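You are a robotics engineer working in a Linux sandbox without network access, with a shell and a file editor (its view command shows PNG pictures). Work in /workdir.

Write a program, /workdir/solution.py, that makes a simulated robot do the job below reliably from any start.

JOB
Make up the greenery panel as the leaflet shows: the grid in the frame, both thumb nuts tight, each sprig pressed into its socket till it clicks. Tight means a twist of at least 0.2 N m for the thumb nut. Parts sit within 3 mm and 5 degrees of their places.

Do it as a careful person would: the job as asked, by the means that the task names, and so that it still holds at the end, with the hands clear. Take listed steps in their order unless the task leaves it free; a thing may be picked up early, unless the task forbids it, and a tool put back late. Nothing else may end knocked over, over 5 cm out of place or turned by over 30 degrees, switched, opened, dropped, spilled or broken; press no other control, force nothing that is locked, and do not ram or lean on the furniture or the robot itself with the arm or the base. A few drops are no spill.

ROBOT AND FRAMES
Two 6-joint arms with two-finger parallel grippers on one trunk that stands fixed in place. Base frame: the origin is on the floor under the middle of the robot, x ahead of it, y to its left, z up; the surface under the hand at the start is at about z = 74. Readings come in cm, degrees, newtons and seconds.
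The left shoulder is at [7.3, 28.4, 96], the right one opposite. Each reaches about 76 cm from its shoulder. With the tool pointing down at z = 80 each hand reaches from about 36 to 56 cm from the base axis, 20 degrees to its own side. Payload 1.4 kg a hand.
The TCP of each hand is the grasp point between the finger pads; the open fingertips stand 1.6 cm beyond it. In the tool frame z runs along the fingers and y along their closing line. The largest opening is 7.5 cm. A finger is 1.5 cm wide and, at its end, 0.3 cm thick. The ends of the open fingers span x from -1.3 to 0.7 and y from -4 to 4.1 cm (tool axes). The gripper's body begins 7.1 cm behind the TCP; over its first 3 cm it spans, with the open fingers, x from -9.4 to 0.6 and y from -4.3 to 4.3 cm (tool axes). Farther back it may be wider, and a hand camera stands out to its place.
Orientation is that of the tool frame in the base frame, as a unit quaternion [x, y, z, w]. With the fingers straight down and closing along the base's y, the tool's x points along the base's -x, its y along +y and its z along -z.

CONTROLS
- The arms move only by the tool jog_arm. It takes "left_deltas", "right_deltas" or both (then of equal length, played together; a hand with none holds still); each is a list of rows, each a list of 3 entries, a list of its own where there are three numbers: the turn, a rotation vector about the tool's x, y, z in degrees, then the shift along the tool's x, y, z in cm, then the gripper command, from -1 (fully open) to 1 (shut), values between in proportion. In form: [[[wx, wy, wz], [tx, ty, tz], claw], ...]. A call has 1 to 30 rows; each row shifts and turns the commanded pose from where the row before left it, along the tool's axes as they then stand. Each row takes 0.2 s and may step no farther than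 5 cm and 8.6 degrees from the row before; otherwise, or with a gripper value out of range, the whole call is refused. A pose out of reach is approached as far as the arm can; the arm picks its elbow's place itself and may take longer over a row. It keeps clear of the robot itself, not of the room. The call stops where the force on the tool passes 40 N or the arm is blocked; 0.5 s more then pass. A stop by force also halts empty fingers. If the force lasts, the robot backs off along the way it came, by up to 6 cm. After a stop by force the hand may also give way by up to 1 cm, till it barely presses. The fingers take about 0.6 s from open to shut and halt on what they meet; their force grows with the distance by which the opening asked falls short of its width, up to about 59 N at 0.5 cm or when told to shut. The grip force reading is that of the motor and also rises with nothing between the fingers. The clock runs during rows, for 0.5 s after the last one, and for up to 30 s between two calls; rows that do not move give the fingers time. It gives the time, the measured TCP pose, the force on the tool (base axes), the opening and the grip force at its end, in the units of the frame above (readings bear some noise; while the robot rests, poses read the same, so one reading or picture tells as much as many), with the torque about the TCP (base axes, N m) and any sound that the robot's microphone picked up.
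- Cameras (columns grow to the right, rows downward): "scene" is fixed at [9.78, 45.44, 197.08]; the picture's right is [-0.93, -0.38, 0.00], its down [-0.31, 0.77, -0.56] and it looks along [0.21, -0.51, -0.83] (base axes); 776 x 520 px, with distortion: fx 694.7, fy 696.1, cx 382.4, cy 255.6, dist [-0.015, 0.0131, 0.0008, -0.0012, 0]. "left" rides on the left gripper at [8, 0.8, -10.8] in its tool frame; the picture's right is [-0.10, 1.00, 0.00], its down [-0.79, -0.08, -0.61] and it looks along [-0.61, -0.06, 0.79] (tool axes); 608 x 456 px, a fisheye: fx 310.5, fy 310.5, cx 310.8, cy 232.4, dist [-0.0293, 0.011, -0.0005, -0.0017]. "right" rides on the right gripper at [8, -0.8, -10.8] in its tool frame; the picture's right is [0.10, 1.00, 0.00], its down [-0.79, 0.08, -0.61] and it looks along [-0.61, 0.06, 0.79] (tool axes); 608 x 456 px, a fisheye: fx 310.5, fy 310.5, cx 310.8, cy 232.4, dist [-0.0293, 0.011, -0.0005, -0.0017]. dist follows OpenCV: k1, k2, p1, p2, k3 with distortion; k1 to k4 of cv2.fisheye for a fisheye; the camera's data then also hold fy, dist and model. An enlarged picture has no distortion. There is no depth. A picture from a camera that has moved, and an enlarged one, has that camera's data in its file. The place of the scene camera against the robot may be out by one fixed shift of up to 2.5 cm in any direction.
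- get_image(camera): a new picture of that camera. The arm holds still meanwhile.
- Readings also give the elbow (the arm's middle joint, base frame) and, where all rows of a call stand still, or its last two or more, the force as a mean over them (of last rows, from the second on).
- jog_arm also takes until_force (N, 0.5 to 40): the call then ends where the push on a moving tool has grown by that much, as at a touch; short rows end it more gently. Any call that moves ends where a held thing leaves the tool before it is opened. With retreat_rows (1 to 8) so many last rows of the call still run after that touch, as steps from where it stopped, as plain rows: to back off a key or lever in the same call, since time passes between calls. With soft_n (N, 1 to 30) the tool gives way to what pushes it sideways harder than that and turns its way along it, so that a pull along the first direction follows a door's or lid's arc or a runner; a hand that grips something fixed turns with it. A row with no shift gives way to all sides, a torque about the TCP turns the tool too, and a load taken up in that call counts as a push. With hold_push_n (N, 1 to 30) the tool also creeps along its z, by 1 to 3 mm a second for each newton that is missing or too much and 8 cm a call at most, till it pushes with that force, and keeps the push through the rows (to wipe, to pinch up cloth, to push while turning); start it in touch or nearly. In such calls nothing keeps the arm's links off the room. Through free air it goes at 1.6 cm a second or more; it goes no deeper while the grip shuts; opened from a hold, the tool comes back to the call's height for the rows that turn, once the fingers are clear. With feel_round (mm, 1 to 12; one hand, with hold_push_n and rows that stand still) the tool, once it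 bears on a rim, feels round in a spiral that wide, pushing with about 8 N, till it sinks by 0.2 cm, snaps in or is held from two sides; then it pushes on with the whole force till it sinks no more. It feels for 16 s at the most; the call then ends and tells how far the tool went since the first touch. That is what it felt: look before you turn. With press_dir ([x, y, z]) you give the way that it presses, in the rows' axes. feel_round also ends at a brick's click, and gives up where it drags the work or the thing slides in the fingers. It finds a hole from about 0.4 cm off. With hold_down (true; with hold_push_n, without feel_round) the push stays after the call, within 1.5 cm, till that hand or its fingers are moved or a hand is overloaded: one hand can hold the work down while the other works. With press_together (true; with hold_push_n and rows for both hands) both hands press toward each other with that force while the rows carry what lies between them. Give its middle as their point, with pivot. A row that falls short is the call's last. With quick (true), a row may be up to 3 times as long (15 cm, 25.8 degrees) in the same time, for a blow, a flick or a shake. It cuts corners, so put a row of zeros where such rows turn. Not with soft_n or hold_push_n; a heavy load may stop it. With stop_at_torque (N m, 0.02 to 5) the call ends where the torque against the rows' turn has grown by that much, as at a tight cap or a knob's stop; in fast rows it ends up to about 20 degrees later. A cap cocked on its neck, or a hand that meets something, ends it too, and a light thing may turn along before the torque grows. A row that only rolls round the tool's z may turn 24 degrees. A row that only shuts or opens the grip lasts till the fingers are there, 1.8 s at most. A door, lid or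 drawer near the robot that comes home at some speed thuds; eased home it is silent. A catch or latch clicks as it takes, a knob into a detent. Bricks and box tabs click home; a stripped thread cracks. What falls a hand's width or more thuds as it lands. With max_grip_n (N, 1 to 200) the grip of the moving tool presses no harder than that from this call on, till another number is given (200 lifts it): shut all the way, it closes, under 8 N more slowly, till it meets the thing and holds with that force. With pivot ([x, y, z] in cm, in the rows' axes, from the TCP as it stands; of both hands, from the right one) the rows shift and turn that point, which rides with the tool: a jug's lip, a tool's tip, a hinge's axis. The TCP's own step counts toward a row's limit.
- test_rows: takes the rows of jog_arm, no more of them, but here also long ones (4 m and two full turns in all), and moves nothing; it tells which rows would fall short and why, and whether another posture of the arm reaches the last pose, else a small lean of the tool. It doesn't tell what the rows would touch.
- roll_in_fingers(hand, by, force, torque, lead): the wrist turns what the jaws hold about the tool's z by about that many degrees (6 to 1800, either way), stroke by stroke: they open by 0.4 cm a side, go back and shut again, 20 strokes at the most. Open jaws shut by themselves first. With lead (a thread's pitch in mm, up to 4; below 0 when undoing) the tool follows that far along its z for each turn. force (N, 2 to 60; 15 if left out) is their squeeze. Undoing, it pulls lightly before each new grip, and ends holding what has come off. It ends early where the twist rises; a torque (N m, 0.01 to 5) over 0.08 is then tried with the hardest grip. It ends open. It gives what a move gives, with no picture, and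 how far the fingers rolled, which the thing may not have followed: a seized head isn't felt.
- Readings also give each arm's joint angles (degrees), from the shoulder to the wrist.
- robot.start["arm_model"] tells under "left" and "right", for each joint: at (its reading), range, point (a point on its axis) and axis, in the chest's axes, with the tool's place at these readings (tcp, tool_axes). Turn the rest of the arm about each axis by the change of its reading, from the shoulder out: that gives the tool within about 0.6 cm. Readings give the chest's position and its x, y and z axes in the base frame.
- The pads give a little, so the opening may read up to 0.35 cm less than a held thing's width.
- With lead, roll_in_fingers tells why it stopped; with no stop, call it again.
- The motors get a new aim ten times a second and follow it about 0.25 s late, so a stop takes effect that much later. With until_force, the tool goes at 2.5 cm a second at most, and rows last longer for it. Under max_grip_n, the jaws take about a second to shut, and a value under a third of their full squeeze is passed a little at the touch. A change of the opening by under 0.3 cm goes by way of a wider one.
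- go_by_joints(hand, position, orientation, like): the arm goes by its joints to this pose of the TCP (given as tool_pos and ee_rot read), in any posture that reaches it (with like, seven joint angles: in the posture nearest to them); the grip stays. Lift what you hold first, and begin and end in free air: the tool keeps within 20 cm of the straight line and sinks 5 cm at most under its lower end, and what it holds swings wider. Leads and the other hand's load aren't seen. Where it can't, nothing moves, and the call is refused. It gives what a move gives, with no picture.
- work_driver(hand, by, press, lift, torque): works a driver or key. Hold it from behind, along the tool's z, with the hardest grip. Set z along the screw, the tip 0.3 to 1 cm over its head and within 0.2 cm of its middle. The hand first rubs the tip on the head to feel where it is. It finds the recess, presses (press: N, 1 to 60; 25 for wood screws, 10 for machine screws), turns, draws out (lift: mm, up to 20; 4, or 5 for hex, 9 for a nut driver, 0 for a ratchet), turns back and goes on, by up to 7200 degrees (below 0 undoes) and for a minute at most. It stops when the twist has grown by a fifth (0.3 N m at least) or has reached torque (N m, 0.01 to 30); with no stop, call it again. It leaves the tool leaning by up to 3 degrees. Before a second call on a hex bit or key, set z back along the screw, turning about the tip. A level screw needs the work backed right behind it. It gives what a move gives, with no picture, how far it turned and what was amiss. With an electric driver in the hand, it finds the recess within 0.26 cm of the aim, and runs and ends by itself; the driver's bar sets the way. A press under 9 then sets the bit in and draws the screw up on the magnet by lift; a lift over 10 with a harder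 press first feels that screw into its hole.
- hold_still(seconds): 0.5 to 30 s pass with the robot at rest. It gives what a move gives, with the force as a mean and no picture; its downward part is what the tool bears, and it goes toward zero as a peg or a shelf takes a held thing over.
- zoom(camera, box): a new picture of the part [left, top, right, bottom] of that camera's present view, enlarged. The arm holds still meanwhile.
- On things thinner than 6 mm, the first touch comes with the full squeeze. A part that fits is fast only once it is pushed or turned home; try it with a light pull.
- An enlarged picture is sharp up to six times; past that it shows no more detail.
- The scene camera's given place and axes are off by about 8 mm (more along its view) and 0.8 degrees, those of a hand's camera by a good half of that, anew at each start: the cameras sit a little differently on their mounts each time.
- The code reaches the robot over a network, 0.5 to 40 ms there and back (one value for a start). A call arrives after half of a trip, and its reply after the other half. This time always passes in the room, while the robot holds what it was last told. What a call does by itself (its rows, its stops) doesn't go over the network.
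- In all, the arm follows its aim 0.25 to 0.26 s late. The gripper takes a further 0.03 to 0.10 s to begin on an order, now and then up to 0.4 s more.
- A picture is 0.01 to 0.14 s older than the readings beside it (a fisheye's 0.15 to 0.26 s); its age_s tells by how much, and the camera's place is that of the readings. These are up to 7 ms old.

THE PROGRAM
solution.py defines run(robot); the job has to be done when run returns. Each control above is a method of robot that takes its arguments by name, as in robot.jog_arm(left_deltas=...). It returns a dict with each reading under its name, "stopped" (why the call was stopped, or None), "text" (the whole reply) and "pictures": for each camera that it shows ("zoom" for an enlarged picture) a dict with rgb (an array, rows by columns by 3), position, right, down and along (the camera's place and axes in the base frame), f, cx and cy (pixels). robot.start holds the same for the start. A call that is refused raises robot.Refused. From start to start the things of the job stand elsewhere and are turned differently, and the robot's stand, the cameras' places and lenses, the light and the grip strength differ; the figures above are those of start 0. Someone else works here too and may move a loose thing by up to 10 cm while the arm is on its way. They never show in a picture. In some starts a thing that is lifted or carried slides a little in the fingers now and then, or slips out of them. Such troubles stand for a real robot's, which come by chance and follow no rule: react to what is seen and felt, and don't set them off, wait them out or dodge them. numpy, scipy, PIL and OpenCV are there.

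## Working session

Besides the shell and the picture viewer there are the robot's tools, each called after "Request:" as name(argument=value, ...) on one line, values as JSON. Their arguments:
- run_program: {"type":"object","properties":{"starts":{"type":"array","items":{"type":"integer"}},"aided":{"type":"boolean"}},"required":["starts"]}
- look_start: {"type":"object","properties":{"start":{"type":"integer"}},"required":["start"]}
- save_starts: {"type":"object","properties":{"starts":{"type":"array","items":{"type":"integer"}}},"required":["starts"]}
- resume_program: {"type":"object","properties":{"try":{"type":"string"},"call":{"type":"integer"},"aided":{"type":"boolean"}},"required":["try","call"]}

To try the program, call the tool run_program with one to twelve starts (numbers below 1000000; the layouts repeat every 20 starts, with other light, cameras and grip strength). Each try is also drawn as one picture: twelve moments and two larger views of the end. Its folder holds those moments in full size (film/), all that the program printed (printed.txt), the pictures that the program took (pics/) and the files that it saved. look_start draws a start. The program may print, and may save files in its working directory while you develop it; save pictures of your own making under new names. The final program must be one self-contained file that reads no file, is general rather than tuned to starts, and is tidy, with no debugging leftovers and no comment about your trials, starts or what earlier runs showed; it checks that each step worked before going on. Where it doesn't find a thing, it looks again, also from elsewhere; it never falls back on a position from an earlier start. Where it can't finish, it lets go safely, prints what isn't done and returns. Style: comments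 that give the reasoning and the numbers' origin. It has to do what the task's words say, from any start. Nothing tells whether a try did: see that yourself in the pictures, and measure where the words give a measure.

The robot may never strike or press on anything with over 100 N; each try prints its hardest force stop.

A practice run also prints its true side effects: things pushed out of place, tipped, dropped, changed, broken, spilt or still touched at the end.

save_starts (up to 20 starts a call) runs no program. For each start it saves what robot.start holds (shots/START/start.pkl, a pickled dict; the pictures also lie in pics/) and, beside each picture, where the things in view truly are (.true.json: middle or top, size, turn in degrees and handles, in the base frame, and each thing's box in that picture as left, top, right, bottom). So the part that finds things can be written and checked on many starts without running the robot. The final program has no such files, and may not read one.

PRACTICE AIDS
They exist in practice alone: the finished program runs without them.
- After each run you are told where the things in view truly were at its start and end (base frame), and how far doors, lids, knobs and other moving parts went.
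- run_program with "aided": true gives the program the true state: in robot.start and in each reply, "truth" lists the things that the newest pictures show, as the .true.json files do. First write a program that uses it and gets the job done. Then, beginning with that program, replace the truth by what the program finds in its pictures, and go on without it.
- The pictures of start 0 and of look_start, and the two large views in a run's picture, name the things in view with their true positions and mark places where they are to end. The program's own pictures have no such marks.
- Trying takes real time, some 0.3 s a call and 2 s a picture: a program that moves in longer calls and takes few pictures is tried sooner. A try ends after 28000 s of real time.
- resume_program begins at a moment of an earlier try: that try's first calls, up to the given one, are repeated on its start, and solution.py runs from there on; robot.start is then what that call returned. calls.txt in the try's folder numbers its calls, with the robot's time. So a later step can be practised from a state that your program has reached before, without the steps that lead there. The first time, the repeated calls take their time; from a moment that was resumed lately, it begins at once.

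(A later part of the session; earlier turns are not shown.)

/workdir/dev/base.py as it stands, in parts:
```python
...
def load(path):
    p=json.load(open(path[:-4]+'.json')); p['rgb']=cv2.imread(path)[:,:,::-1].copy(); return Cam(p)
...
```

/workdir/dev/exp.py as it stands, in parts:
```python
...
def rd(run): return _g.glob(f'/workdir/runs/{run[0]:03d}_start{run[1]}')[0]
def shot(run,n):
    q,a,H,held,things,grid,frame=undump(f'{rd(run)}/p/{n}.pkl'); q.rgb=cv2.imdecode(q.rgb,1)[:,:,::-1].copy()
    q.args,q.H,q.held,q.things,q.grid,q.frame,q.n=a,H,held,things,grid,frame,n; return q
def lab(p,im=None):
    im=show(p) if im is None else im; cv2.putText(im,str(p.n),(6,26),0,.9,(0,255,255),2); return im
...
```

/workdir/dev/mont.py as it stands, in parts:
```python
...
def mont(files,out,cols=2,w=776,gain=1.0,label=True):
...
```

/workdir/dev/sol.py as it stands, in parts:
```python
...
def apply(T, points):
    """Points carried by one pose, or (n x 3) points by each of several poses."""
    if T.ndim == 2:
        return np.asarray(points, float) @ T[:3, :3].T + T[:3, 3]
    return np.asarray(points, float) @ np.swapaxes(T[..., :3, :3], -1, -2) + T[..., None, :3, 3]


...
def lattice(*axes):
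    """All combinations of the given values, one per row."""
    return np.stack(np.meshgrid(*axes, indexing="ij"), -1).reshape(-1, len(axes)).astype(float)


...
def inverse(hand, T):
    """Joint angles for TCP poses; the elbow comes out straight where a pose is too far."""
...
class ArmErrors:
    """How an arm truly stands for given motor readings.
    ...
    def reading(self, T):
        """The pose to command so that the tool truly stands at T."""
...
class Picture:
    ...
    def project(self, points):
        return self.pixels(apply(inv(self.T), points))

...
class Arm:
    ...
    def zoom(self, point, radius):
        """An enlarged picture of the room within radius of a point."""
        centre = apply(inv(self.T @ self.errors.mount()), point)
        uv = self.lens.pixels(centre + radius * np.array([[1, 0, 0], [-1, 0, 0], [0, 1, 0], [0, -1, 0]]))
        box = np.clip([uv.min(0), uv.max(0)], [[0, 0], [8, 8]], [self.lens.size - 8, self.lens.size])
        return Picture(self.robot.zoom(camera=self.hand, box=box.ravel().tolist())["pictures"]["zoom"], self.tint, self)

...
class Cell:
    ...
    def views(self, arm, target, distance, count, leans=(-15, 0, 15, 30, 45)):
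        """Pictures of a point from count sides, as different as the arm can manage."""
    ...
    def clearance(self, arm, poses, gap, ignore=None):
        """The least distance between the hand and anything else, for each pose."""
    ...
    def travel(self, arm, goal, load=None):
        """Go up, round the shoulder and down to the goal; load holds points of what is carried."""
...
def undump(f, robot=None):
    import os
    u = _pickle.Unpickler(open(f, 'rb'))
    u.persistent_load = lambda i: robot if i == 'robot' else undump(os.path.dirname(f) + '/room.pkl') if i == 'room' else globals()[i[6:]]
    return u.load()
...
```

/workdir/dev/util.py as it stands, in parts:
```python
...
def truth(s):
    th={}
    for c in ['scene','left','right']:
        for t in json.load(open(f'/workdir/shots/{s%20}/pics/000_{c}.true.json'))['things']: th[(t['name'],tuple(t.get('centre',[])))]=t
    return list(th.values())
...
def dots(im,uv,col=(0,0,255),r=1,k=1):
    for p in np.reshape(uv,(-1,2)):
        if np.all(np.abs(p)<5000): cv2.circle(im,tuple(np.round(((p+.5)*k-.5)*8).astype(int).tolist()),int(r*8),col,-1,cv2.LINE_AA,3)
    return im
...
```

View /workdir/view/b.png

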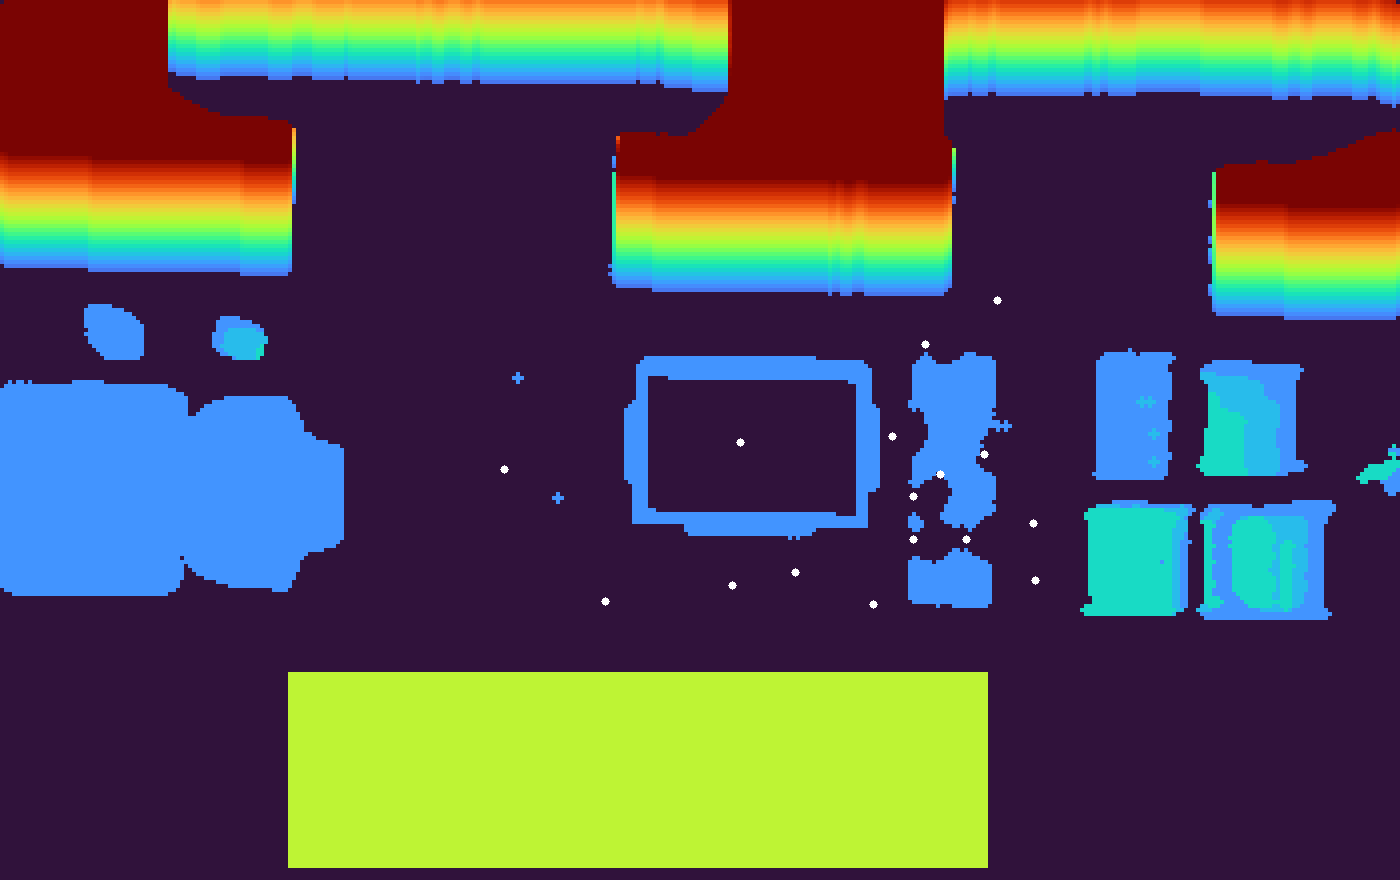

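View /workdir/view/a.png

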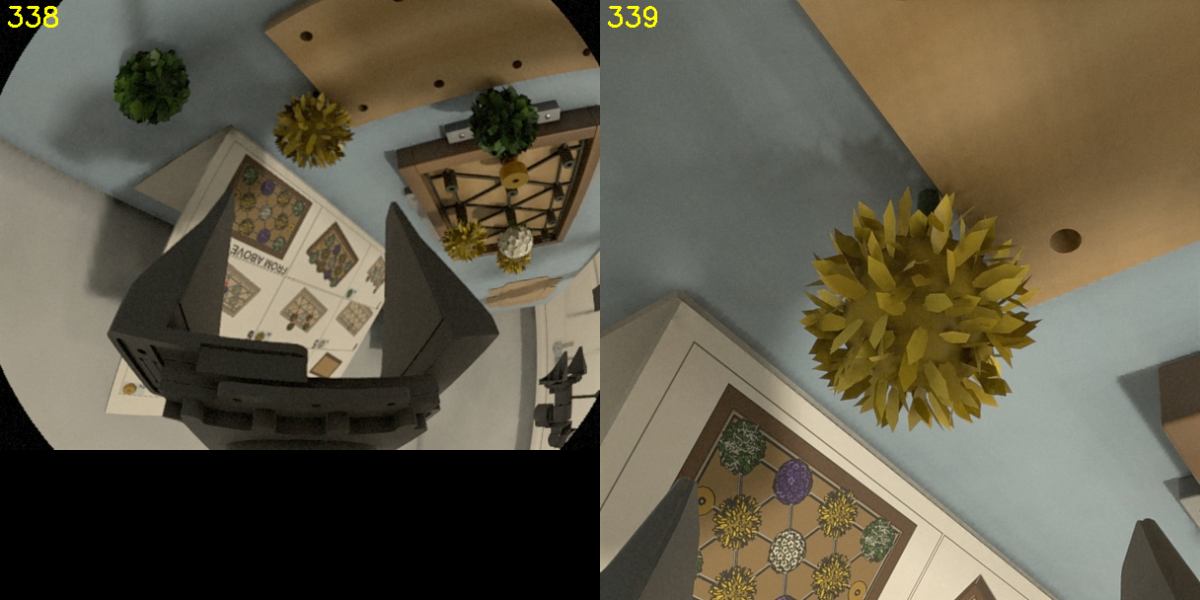

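```bash
cd /workdir/dev; cat > t8.py <<'E'
from exp import *
run=(19,25)
ims=[]
for n in (338,342,347,352,356,361,366,370,374):
    p=shot(run,n); im=lab(p)
    dots(im,p.project(lattice([25,55.4],[-42.8,-33.2],[75.6])),(0,0,255),4)
    dots(im,p.project(np.array([[56.5,-36.2,77.6]])),(255,0,0),4)
    dots(im,p.project(lattice([63],np.arange(-39,0,2),[74])),(255,0,255),2)
    T=p.arm.T; print(n,apply(T,[9,-.8,-12.8]))
    ims.append(im)
mont(ims,'/workdir/view/a.png',3,600)
print(p.arm.errors.values/ArmErrors.SPREAD)
for t in truth(25):
    if 'leaf' in t['name']: print(t)
E
python3 t8.py; cat ../runs/019_start25/printed.txt | tail -30 | cut -c1-400
```

```text
338 [ 45.35 -50.72  91.77]
342 [ 59.44 -31.55  97.12]
347 [ 50.52 -24.16  89.26]
352 [ 47.17 -23.82  91.27]
356 [ 57.24 -45.11  97.69]
361 [ 47.96 -51.35  89.02]
366 [ 43.57 -50.41  90.91]
370 [ 57.38 -31.21  97.48]
374 [ 53.89 -15.86  89.99]
[-1.1   0.31  0.21  1.05  0.3  -0.9   0.49 -0.89  0.97 -0.55  0.   -1.14 -0.33  0.98 -0.37 -0.87  1.56  0.57 -0.05  0.   -0.94  0.04 -0.02]
yellow sprig 3: the right hand was stopped on its way (stopped in row 28 (right hand): the force on the tool passed its limit at 40 N (the readings are from after the stop); the commanded pose is now the measured one)
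yellow sprig 3: the right hand was stopped on its way (stopped in row 2 (right hand): the force on the tool passed its limit at 40 N (the readings are from after the stop); the commanded pose is now the measured one)
yellow sprig 3: the right hand was stopped on its way (stopped in row 4 (right hand): the force on the tool passed its limit at 40 N (the readings are from after the stop); the commanded pose is now the measured one)
yellow sprig 3: the right hand was stopped on its way (stopped in row 2 (right hand): the force on the tool passed its limit at 40 N (the readings are from after the stop); the commanded pose is now the measured one)
yellow sprig 3: the right hand was stopped on its way (stopped in row 3 (right hand): the force on the tool passed its limit at 40 N (the readings are from after the stop); the commanded pose is now the measured one)
yellow sprig 3: the right hand was stopped on its way (stopped in row 3 (right hand): the force on the tool passed its limit at 40 N (the readings are from after the stop); the commanded pose is now the measured one)
Traceback (most recent call last):
  File "solution.py", line 1931, in run
    try: job.do()
         ~~~~~~^^
  File "solution.py", line 1614, in do
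    self.rest(self.busy)
    ~~~~~~~~~^^^^^^^^^^^
  File "solution.py", line 1288, in rest
    self.travel(arm, self.lookout(arm, *LOOKOUTS[-1]))
    ~~~~~~~~~~~^^^^^^^^^^^^^^^^^^^^^^^^^^^^^^^^^^^^^^^
  File "solution.py", line 1272, in travel
    raise Trouble(f"the {arm.hand} hand was stopped on its way ({arm.reply['stopped']})")
<run_path>.Trouble: the right hand was stopped on its way (stopped in row 2 (right hand): the force on the tool passed its limit at 40 N (the readings are from after the stop); the commanded pose is now the measured one)
```

View /workdir/view/a.png

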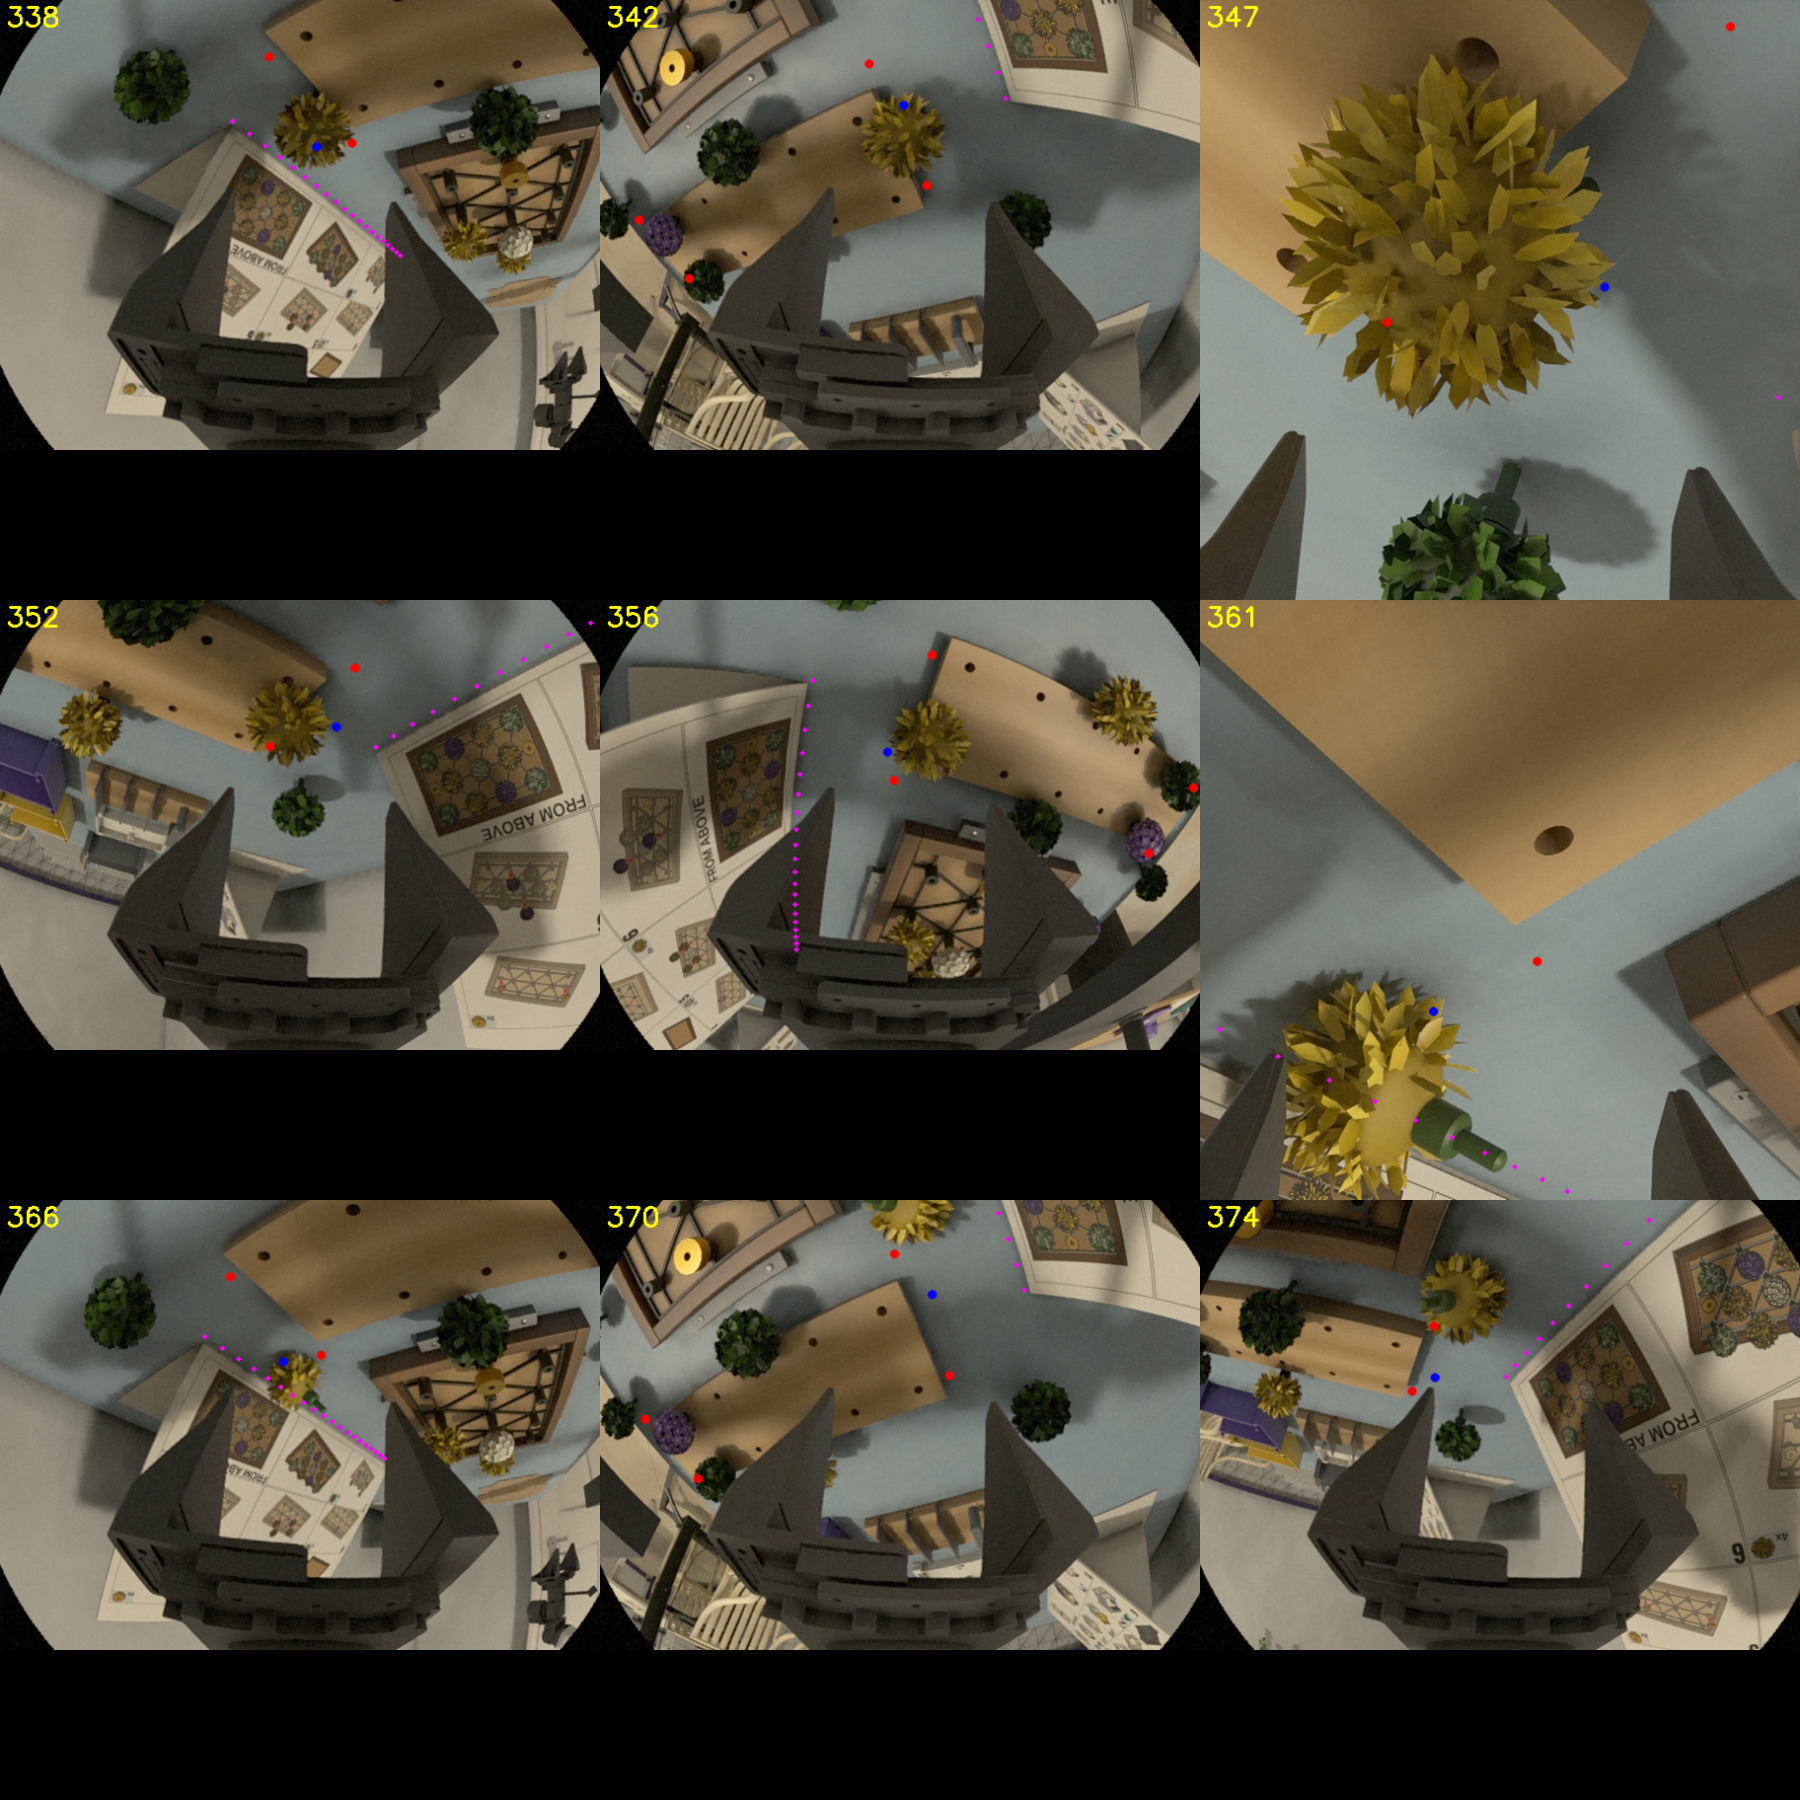

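```bash
cd /workdir/dev; cat > t8.py <<'E'
from exp import *
run=(19,25)
job,left,_=undump(rd(run)+'/cp8.pkl')
arm=job.arms[1]
class Done(Exception): pass
def follow(path,*a,**k):
    path=np.array(path); c=job.clearance(arm,path,arm.gap)
    for T,cc in zip(path,c): print('  ',T[:3,3],inverse('right',arm.errors.reading(T)),round(cc,1))
    raise Done
arm.follow=follow
for a,b in ((343,347),(357,361)):
    p,q=shot(run,a),shot(run,b); arm.q=p.arm.q; arm.gap=5.6; job.things=q.things
    print(a,b)
    try: job.travel(arm,q.arm.T)
    except Done: pass
p=shot(run,371); q=shot(run,375); arm.q=p.arm.q; job.things=q.things; arm.gap=7.5
tr=job.travel; goals=[]
job.travel=lambda a,T:goals.append(T); arm.look=lambda:None
list(job.views(arm,q.args[0],19,2,(0,15,30,45)))
arm.q=q.arm.q
print('last')
try: tr(arm,goals[1])
except Done: pass
E
python3 t8.py
```

```text
343 347
   [ 55.59 -39.73  84.32] [-14.58  56.63  51.25  69.93  89.44 105.02] 3.1
   [ 55.59 -39.73  84.32] [-14.58  56.63  51.25  69.93  89.44 105.02] 3.1
   [ 55.59 -39.73  84.32] [-14.58  56.63  51.25  69.93  89.44 105.02] 3.1
   [ 55.69 -39.44  84.11] [-13.47  61.98  41.19  76.59  91.96  99.61] 3.1
   [ 55.79 -39.15  83.89] [-12.19  68.67  28.33  84.24  94.81  94.51] 3.0
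   [ 55.22 -38.72  81.1 ] [-10.81  76.04  20.    88.    97.91  89.65] 0.3
   [ 54.89 -38.39  81.05] [ -9.34  76.07  20.    88.   101.19  84.97] -0.2
   [ 54.59 -38.08  81.07] [ -7.79  76.1   20.    88.   104.57  80.4 ] -0.6
   [ 54.33 -37.78  81.16] [ -6.19  76.13  20.    88.   107.99  75.87] -0.7
   [ 54.11 -37.51  81.33] [ -4.58  76.16  20.    88.   111.39  71.3 ] -0.7
   [ 53.92 -37.24  81.57] [ -2.97  76.2   20.    88.   114.7   66.61] -0.5
   [ 54.17 -37.    81.75] [ -1.4   76.29  20.    86.93 117.84  61.7 ] -0.1
   [ 56.5  -36.8   84.11] [  0.1   66.43  34.09  73.45 120.74  56.47] 2.9
   [ 56.5  -36.8   84.11] [  0.1   66.43  34.09  73.45 120.74  56.47] 2.9
   [ 56.5  -36.8   84.11] [  0.1   66.43  34.09  73.45 120.74  56.47] 2.9
   [ 56.5  -36.8   82.19] [  0.1   66.23  38.84  68.9  120.74  56.47] 1.6
357 361
   [ 54.96 -36.31  84.93] [  -1.2    51.7    59.04   66.17   89.12 -100.19] 3.6
   [ 54.96 -36.31  84.93] [  -1.2    51.7    59.04   66.17   89.12 -100.19] 3.6
   [ 54.96 -36.31  84.93] [  -1.2    51.7    59.04   66.17   89.12 -100.19] 3.6
   [ 54.96 -36.6   84.65] [ -2.42  56.23  50.86  71.97  86.4  -95.19] 3.5
   [ 54.96 -36.9   84.36] [ -3.79  60.87  42.42  77.43  83.33 -90.53] 3.3
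   [ 54.96 -37.2   84.08] [ -5.3   65.71  33.55  82.65  80.01 -86.17] 3.1
   [ 55.01 -37.5   83.79] [ -6.9   71.22  23.27  88.    76.49 -82.02] 2.9
   [ 54.76 -37.76  81.16] [ -8.57  75.99  20.    88.    72.85 -78.02] 1.0
   [ 54.46 -38.    81.23] [-10.28  76.07  20.    88.    69.15 -74.08] 0.8
   [ 54.19 -38.22  81.37] [-11.99  76.17  20.    88.    65.44 -70.11] 0.7
   [ 54.93 -38.69  83.95] [-13.68  71.38  23.87  84.94  61.78 -66.03] 3.0
   [ 54.92 -38.99  83.95] [-15.34  65.91  35.33  76.85  58.23 -61.75] 3.1
   [ 54.92 -38.99  83.95] [-15.34  65.91  35.33  76.85  58.23 -61.75] 3.1
   [ 54.92 -38.99  83.95] [-15.34  65.91  35.33  76.85  58.23 -61.74] 3.1
   [ 54.92 -38.99  82.37] [-15.35  65.81  39.12  73.17  58.24 -61.75] 1.8
last
   [ 59.35 -28.95  83.34] [  7.33  62.39  42.86  64.03 118.26  76.68] 3.0
   [ 59.35 -28.95  83.34] [  7.33  62.39  42.86  64.03 118.26  76.68] 3.0
   [ 59.35 -28.95  83.34] [  7.33  62.39  42.86  64.03 118.26  76.68] 3.0
   [ 59.32 -28.99  83.35] [  6.74  58.68  49.92  57.05 115.87  68.18] 3.2
   [ 59.29 -29.02  83.35] [  6.1   56.17  54.67  51.82 113.09  59.97] 3.4
   [ 59.26 -29.06  83.35] [  5.45  54.5   57.81  48.   110.04  52.05] 3.5
   [ 59.23 -29.1   83.36] [  4.79  53.48  59.69  45.4  106.82  44.38] 3.7
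   [ 59.2  -29.14  83.36] [  4.17  53.02  60.52  43.89 103.54  36.91] 3.6
   [ 59.17 -29.17  83.37] [  3.59  53.03  60.42  43.38 100.3   29.61] 3.6
   [ 59.14 -29.21  83.37] [ 3.09 53.46 59.52 43.76 97.16 22.42] 3.5
   [ 59.11 -29.25  83.37] [ 2.66 54.27 57.87 44.95 94.21 15.3 ] 3.4
   [ 59.08 -29.28  83.38] [ 2.33 55.42 55.55 46.86 91.51  8.22] 3.4
   [ 59.05 -29.32  83.38] [ 2.1  56.9  52.6  49.41 89.09  1.16] 3.4
   [ 59.02 -29.36  83.38] [ 1.97 58.69 49.05 52.54 87.   -5.89] 3.4
   [ 58.99 -29.39  83.39] [  1.94  60.77  44.91  56.17  85.27 -12.96] 2.9
   [ 58.95 -29.43  83.39] [  2.01  63.17  40.14  60.26  83.9  -20.02] 2.5
   [ 58.92 -29.47  83.4 ] [  2.17  65.94  34.61  64.83  82.9  -27.08] 2.4
   [ 58.89 -29.5   83.4 ] [  2.41  69.34  27.82  70.06  82.26 -34.12] 2.4
   [ 56.72 -29.6   80.82] [  2.71  76.28  20.    78.97  81.97 -41.13] 0.5
   [ 56.39 -29.67  80.81] [  3.06  76.34  20.    80.63  82.01 -48.12] 0.4
   [ 56.16 -29.74  80.8 ] [  3.46  76.4   20.    82.16  82.33 -55.07] 0.3
   [ 56.04 -29.8   80.8 ] [  3.88  76.44  20.    83.52  82.91 -61.97] 0.3
   [ 56.04 -29.86  80.82] [  4.32  76.48  20.    84.66  83.71 -68.84] 0.2
   [ 56.16 -29.9   80.84] [  4.76  76.5   20.    85.58  84.68 -75.69] 0.2
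   [ 56.41 -29.93  80.87] [  5.17  76.51  20.    86.25  85.78 -82.54] 0.3
   [ 58.65 -29.8   83.43] [  5.54  71.01  25.    80.93  86.95 -89.41] 3.5
   [ 58.61 -29.83  83.43] [  5.85  66.72  33.69  76.65  88.15 -96.33] 3.5
   [ 58.58 -29.87  83.44] [   6.07   63.23   40.69   72.97   89.33 -103.33] 3.6
   [ 58.58 -29.87  83.44] [   6.07   63.23   40.69   72.97   89.33 -103.33] 3.6
   [ 58.58 -29.87  83.44] [   6.07   63.23   40.69   72.97   89.33 -103.33] 3.6
   [ 58.58 -29.87  83.44] [   6.07   63.23   40.69   72.97   89.33 -103.33] 3.6
```

```bash
cd /workdir; cat > solution.py <<'E'
def run(robot):
    print(robot.start['text'])
    print(robot.hold_still(seconds=1)['text'])
    robot.get_image(camera='scene')
    robot.zoom(camera='scene',box=[350,100,700,350])
E
```

```text
(no output)
```

Request:
resume_program(try="019_start25", call=376)

```text
start 25: the program ran to its end; ended at 588 s after 3 calls; force stops 2, the hardest at 40 N; side effects: green frame is still touched; picture: runs/020_start25/film.png
truly, at the start (base frame, cm): lattice grid middle [40.8, 16.5, 74.9], turned -1.0 degrees; thumb nut middle [24.3, 3.8, 75.0], turned 56.0 degrees; thumb nut middle [26.3, -12.1, 75.0], turned -153.0 degrees; boxwood sprig middle [32.1, -41.3, 77.1], turned -90.0 degrees; purple flower sprig middle [27.9, -19.9, 76.7], turned 27.0 degrees; yellow grass sprig middle [27.0, -49.9, 76.7], turned -20.0 degrees; boxwood sprig middle [62.0, -45.2, 76.7], turned 88.0 degrees; yellow grass sprig middle [42.7, -43.6, 76.7], turned -54.0 degrees; white flower sprig middle [37.5, -34.7, 77.1], turned -90.0 degrees; yellow grass sprig middle [56.5, -36.2, 76.7], turned 168.0 degrees; boxwood sprig middle [24.0, -29.7, 76.7], turned 170.0 degrees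; yellow grass sprig middle [34.1, -49.7, 76.7], turned 66.0 degrees; purple flower sprig middle [32.1, -34.7, 77.1], turned -90.0 degrees; boxwood sprig middle [44.9, -32.1, 76.7], turned -112.0 degrees; sprig holder middle [40.2, -38.0, 74.8], turned -90.0 degrees; wall frame middle [44.2, -13.0, 75.3], turned -90.0 degrees
truly, at the end (base frame, cm): lattice grid middle [44.3, -13.1, 75.8], turned -89.0 degrees; thumb nut middle [44.3, -24.3, 76.7], turned -60.0 degrees; thumb nut middle [26.3, -12.1, 75.0], turned -153.0 degrees; boxwood sprig middle [32.1, -41.3, 77.1], turned -90.0 degrees; purple flower sprig middle [27.9, -19.9, 76.7], turned 27.0 degrees; yellow grass sprig middle [44.2, -6.3, 78.3], turned 160.0 degrees; boxwood sprig middle [62.0, -45.2, 76.7], turned 88.0 degrees; yellow grass sprig middle [42.7, -43.6, 76.7], turned -54.0 degrees; white flower sprig middle [44.3, -13.1, 78.3], turned -49.0 degrees; yellow grass sprig middle [58.1, -28.7, 76.7], turned 76.0 degrees; boxwood sprig middle [24.0, -29.7, 76.7], turned 170.0 degrees; yellow grass sprig middle [50.2, -16.5, 78.3], turned -144.0 degrees; purple flower sprig middle [32.1, -34.7, 77.1], turned -90.0 degrees; boxwood sprig middle [44.9, -32.1, 76.7], turned -112.0 degrees; sprig holder middle [40.2, -38.0, 74.8], turned -90.0 degrees; leaflet middle [73.6, -16.2, 87.3], turned -90.0 degrees
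truly, parts that move: brown box lid flap turns from 90 (shut) to 0 (open) degrees: 0 at the start, 0 to 0 on the way, 0 at the end; brown box right lid wing turns from 90 (shut) to 0 (open) degrees: 0 at the start, 0 to 0 on the way, 0 at the end
time_s: 587.2
left_tool_pos: [23.8, 42.43, 96.23]
left_ee_rot: [-0.423, 0.906, 0.002, -0.005]
left_wrist_force: [-0.3, -0.3, -0.4]
left_moment: [0.01, 0.0, -0.03]
left_finger_gap: 7.49
left_grasp_force: 0.1
left_joint angles: [-37.2, -2.1, 0.0, 110.8, 71.8, 90.4, 12.9]
left_elbow: [6.79, 30.62, 122.39]
right_tool_pos: [59.88, -28.65, 77.55]
right_ee_rot: [-0.699, 0.714, 0.009, 0.037]
right_wrist_force: [-32.6, -2.1, 11.0]
right_moment: [0.2, 0.58, -0.08]
right_finger_gap: 7.46
right_grasp_force: 0.0
right_joint angles: [5.0, 79.6, 0.0, 21.8, 76.0, 86.5, -83.6]
right_elbow: [33.89, -27.6, 100.81]
right joints allow a turn about the tool's z of: [0.0, -30.0]
chest position: [-0.02, 0.01, 95.98]
chest axes: [[1.0, 0.0, 0.0001], [0.0, 1.0, -0.0001], [-0.0001, 0.0001, 1.0]]
stops so far: 1, the hardest at 40 N
stopped in row 28 (right hand): the force on the tool passed its limit at 40 N (the readings are from after the stop); the commanded pose is now the measured one
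time_s: 587.9
left_tool_pos: [23.8, 42.43, 96.23]
left_ee_rot: [-0.423, 0.906, 0.002, -0.005]
left_wrist_force: [0.0, 0.1, 0.0]
left_mean force: [-0.1, 0.88, -0.01]
left_moment: [0.0, -0.02, -0.01]
left_finger_gap: 7.49
left_grasp_force: 0.0
left_joint angles: [-37.2, -2.1, 0.0, 110.8, 71.8, 90.4, 12.9]
left_elbow: [6.79, 30.62, 122.39]
right_tool_pos: [59.27, -29.33, 76.38]
right_ee_rot: [-0.699, 0.715, 0.006, 0.016]
right_wrist_force: [-31.5, -3.0, -3.3]
right_mean force: [-37.82, -3.58, 9.84]
right_moment: [0.03, 0.0, 0.05]
right_finger_gap: 7.49
right_grasp_force: 0.1
right_joint angles: [4.9, 79.5, 0.0, 24.9, 74.6, 88.3, -83.7]
right_elbow: [33.89, -27.6, 100.81]
chest position: [-0.01, 0.0, 95.98]
chest axes: [[1.0, 0.0, 0.0], [0.0, 1.0, 0.0], [0.0, 0.0, 1.0]]
stops so far: 2, the hardest at 40 N
stopped (right hand): the force on the tool passed its limit at 40 N (the readings are from after the stop); the commanded pose is now the measured one
```

```bash
cd /workdir/dev; python3 - <<'E'
import pickle
for s in range(20):
    d=pickle.load(open(f'/workdir/shots/{s}/start.pkl','rb')); print(s,d['left_tool_pos'],d['right_tool_pos'])
E
cat lay.py; python3 lay.py | cut -c1-330
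```

```text
0 [27.24, -1.82, 95.8] [15.87, -53.9, 97.97]
1 [27.41, -1.46, 95.78] [28.71, -37.7, 100.06]
2 [27.06, -4.47, 95.8] [29.64, -44.99, 95.75]
3 [27.09, -3.11, 95.83] [18.61, -62.97, 95.79]
4 [27.31, -0.44, 95.8] [27.5, -34.19, 100.21]
5 [27.24, -1.44, 95.81] [28.3, -34.89, 100.76]
6 [27.25, -3.58, 95.79] [18.75, -62.74, 95.73]
7 [27.2, -2.21, 95.79] [30.44, -38.08, 95.79]
8 [27.23, -2.61, 95.78] [30.31, -34.59, 95.74]
9 [27.38, 1.88, 95.77] [26.85, -28.9, 101.98]
10 [27.14, -2.85, 95.85] [27.84, -27.98, 95.75]
11 [27.02, -4.65, 95.81] [15.9, -53.89, 99.73]
12 [27.25, -2.11, 95.83] [28.61, -34.01, 100.28]
13 [27.23, -0.82, 95.8] [15.81, -53.83, 99.48]
14 [27.42, 0.36, 95.81] [22.39, -60.92, 95.72]
15 [26.95, -4.78, 95.78] [18.68, -62.48, 95.81]
16 [26.93, 4.32, 98.36] [27.9, -57.34, 95.82]
17 [27.4, -1.2, 95.79] [26.28, -33.48, 95.73]
18 [27.2, -2.15, 95.85] [15.79, -54.35, 98.24]
19 [33.55, 21.05, 97.96] [28.02, -43.36, 98.08]
import json,pickle,numpy as np
for s in range(20):
    th={}
    for c in ['scene','left','right']:
        for t in json.load(open(f'shots/{s}/pics/000_{c}.true.json'))['things']:
            th[(t['name'],tuple(t.get('centre',t.get('top',[]))))]=t
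    d=pickle.load(open(f'shots/{s}/start.pkl','rb'))
    print('==',s,'cam',d['pictures']['scene']['position'],'L',d['left_tool_pos'],'R',d['right_tool_pos'], d['chest position'])
    o=[]
    for (n,c),t in sorted(th.items()):
        if 'sprig' in n or 'nut' in n or 'grid' in n or 'frame' in n:
            o.append(f"{n[:3] if 'holder' not in n else 'HOLD'}({c[0]:.0f},{c[1]:.0f},{c[2]}"+(f" y{t['yaw']:.0f}" if 'grid' in n or 'frame' in n or 'holder' in n else '')+(f" T{t['tilt']}" if t['tilt'] else '')+')')
    print(' '.join(o))Traceback (most recent call last):
  File "/workdir/dev/lay.py", line 5, in <module>
    for t in json.load(open(f'shots/{s}/pics/000_{c}.true.json'))['things']:
                       ~~~~^^^^^^^^^^^^^^^^^^^^^^^^^^^^^^^^^^^^^
FileNotFoundError: [Errno 2] No such file or directory: 'shots/0/pics/000_scene.true.json'
```

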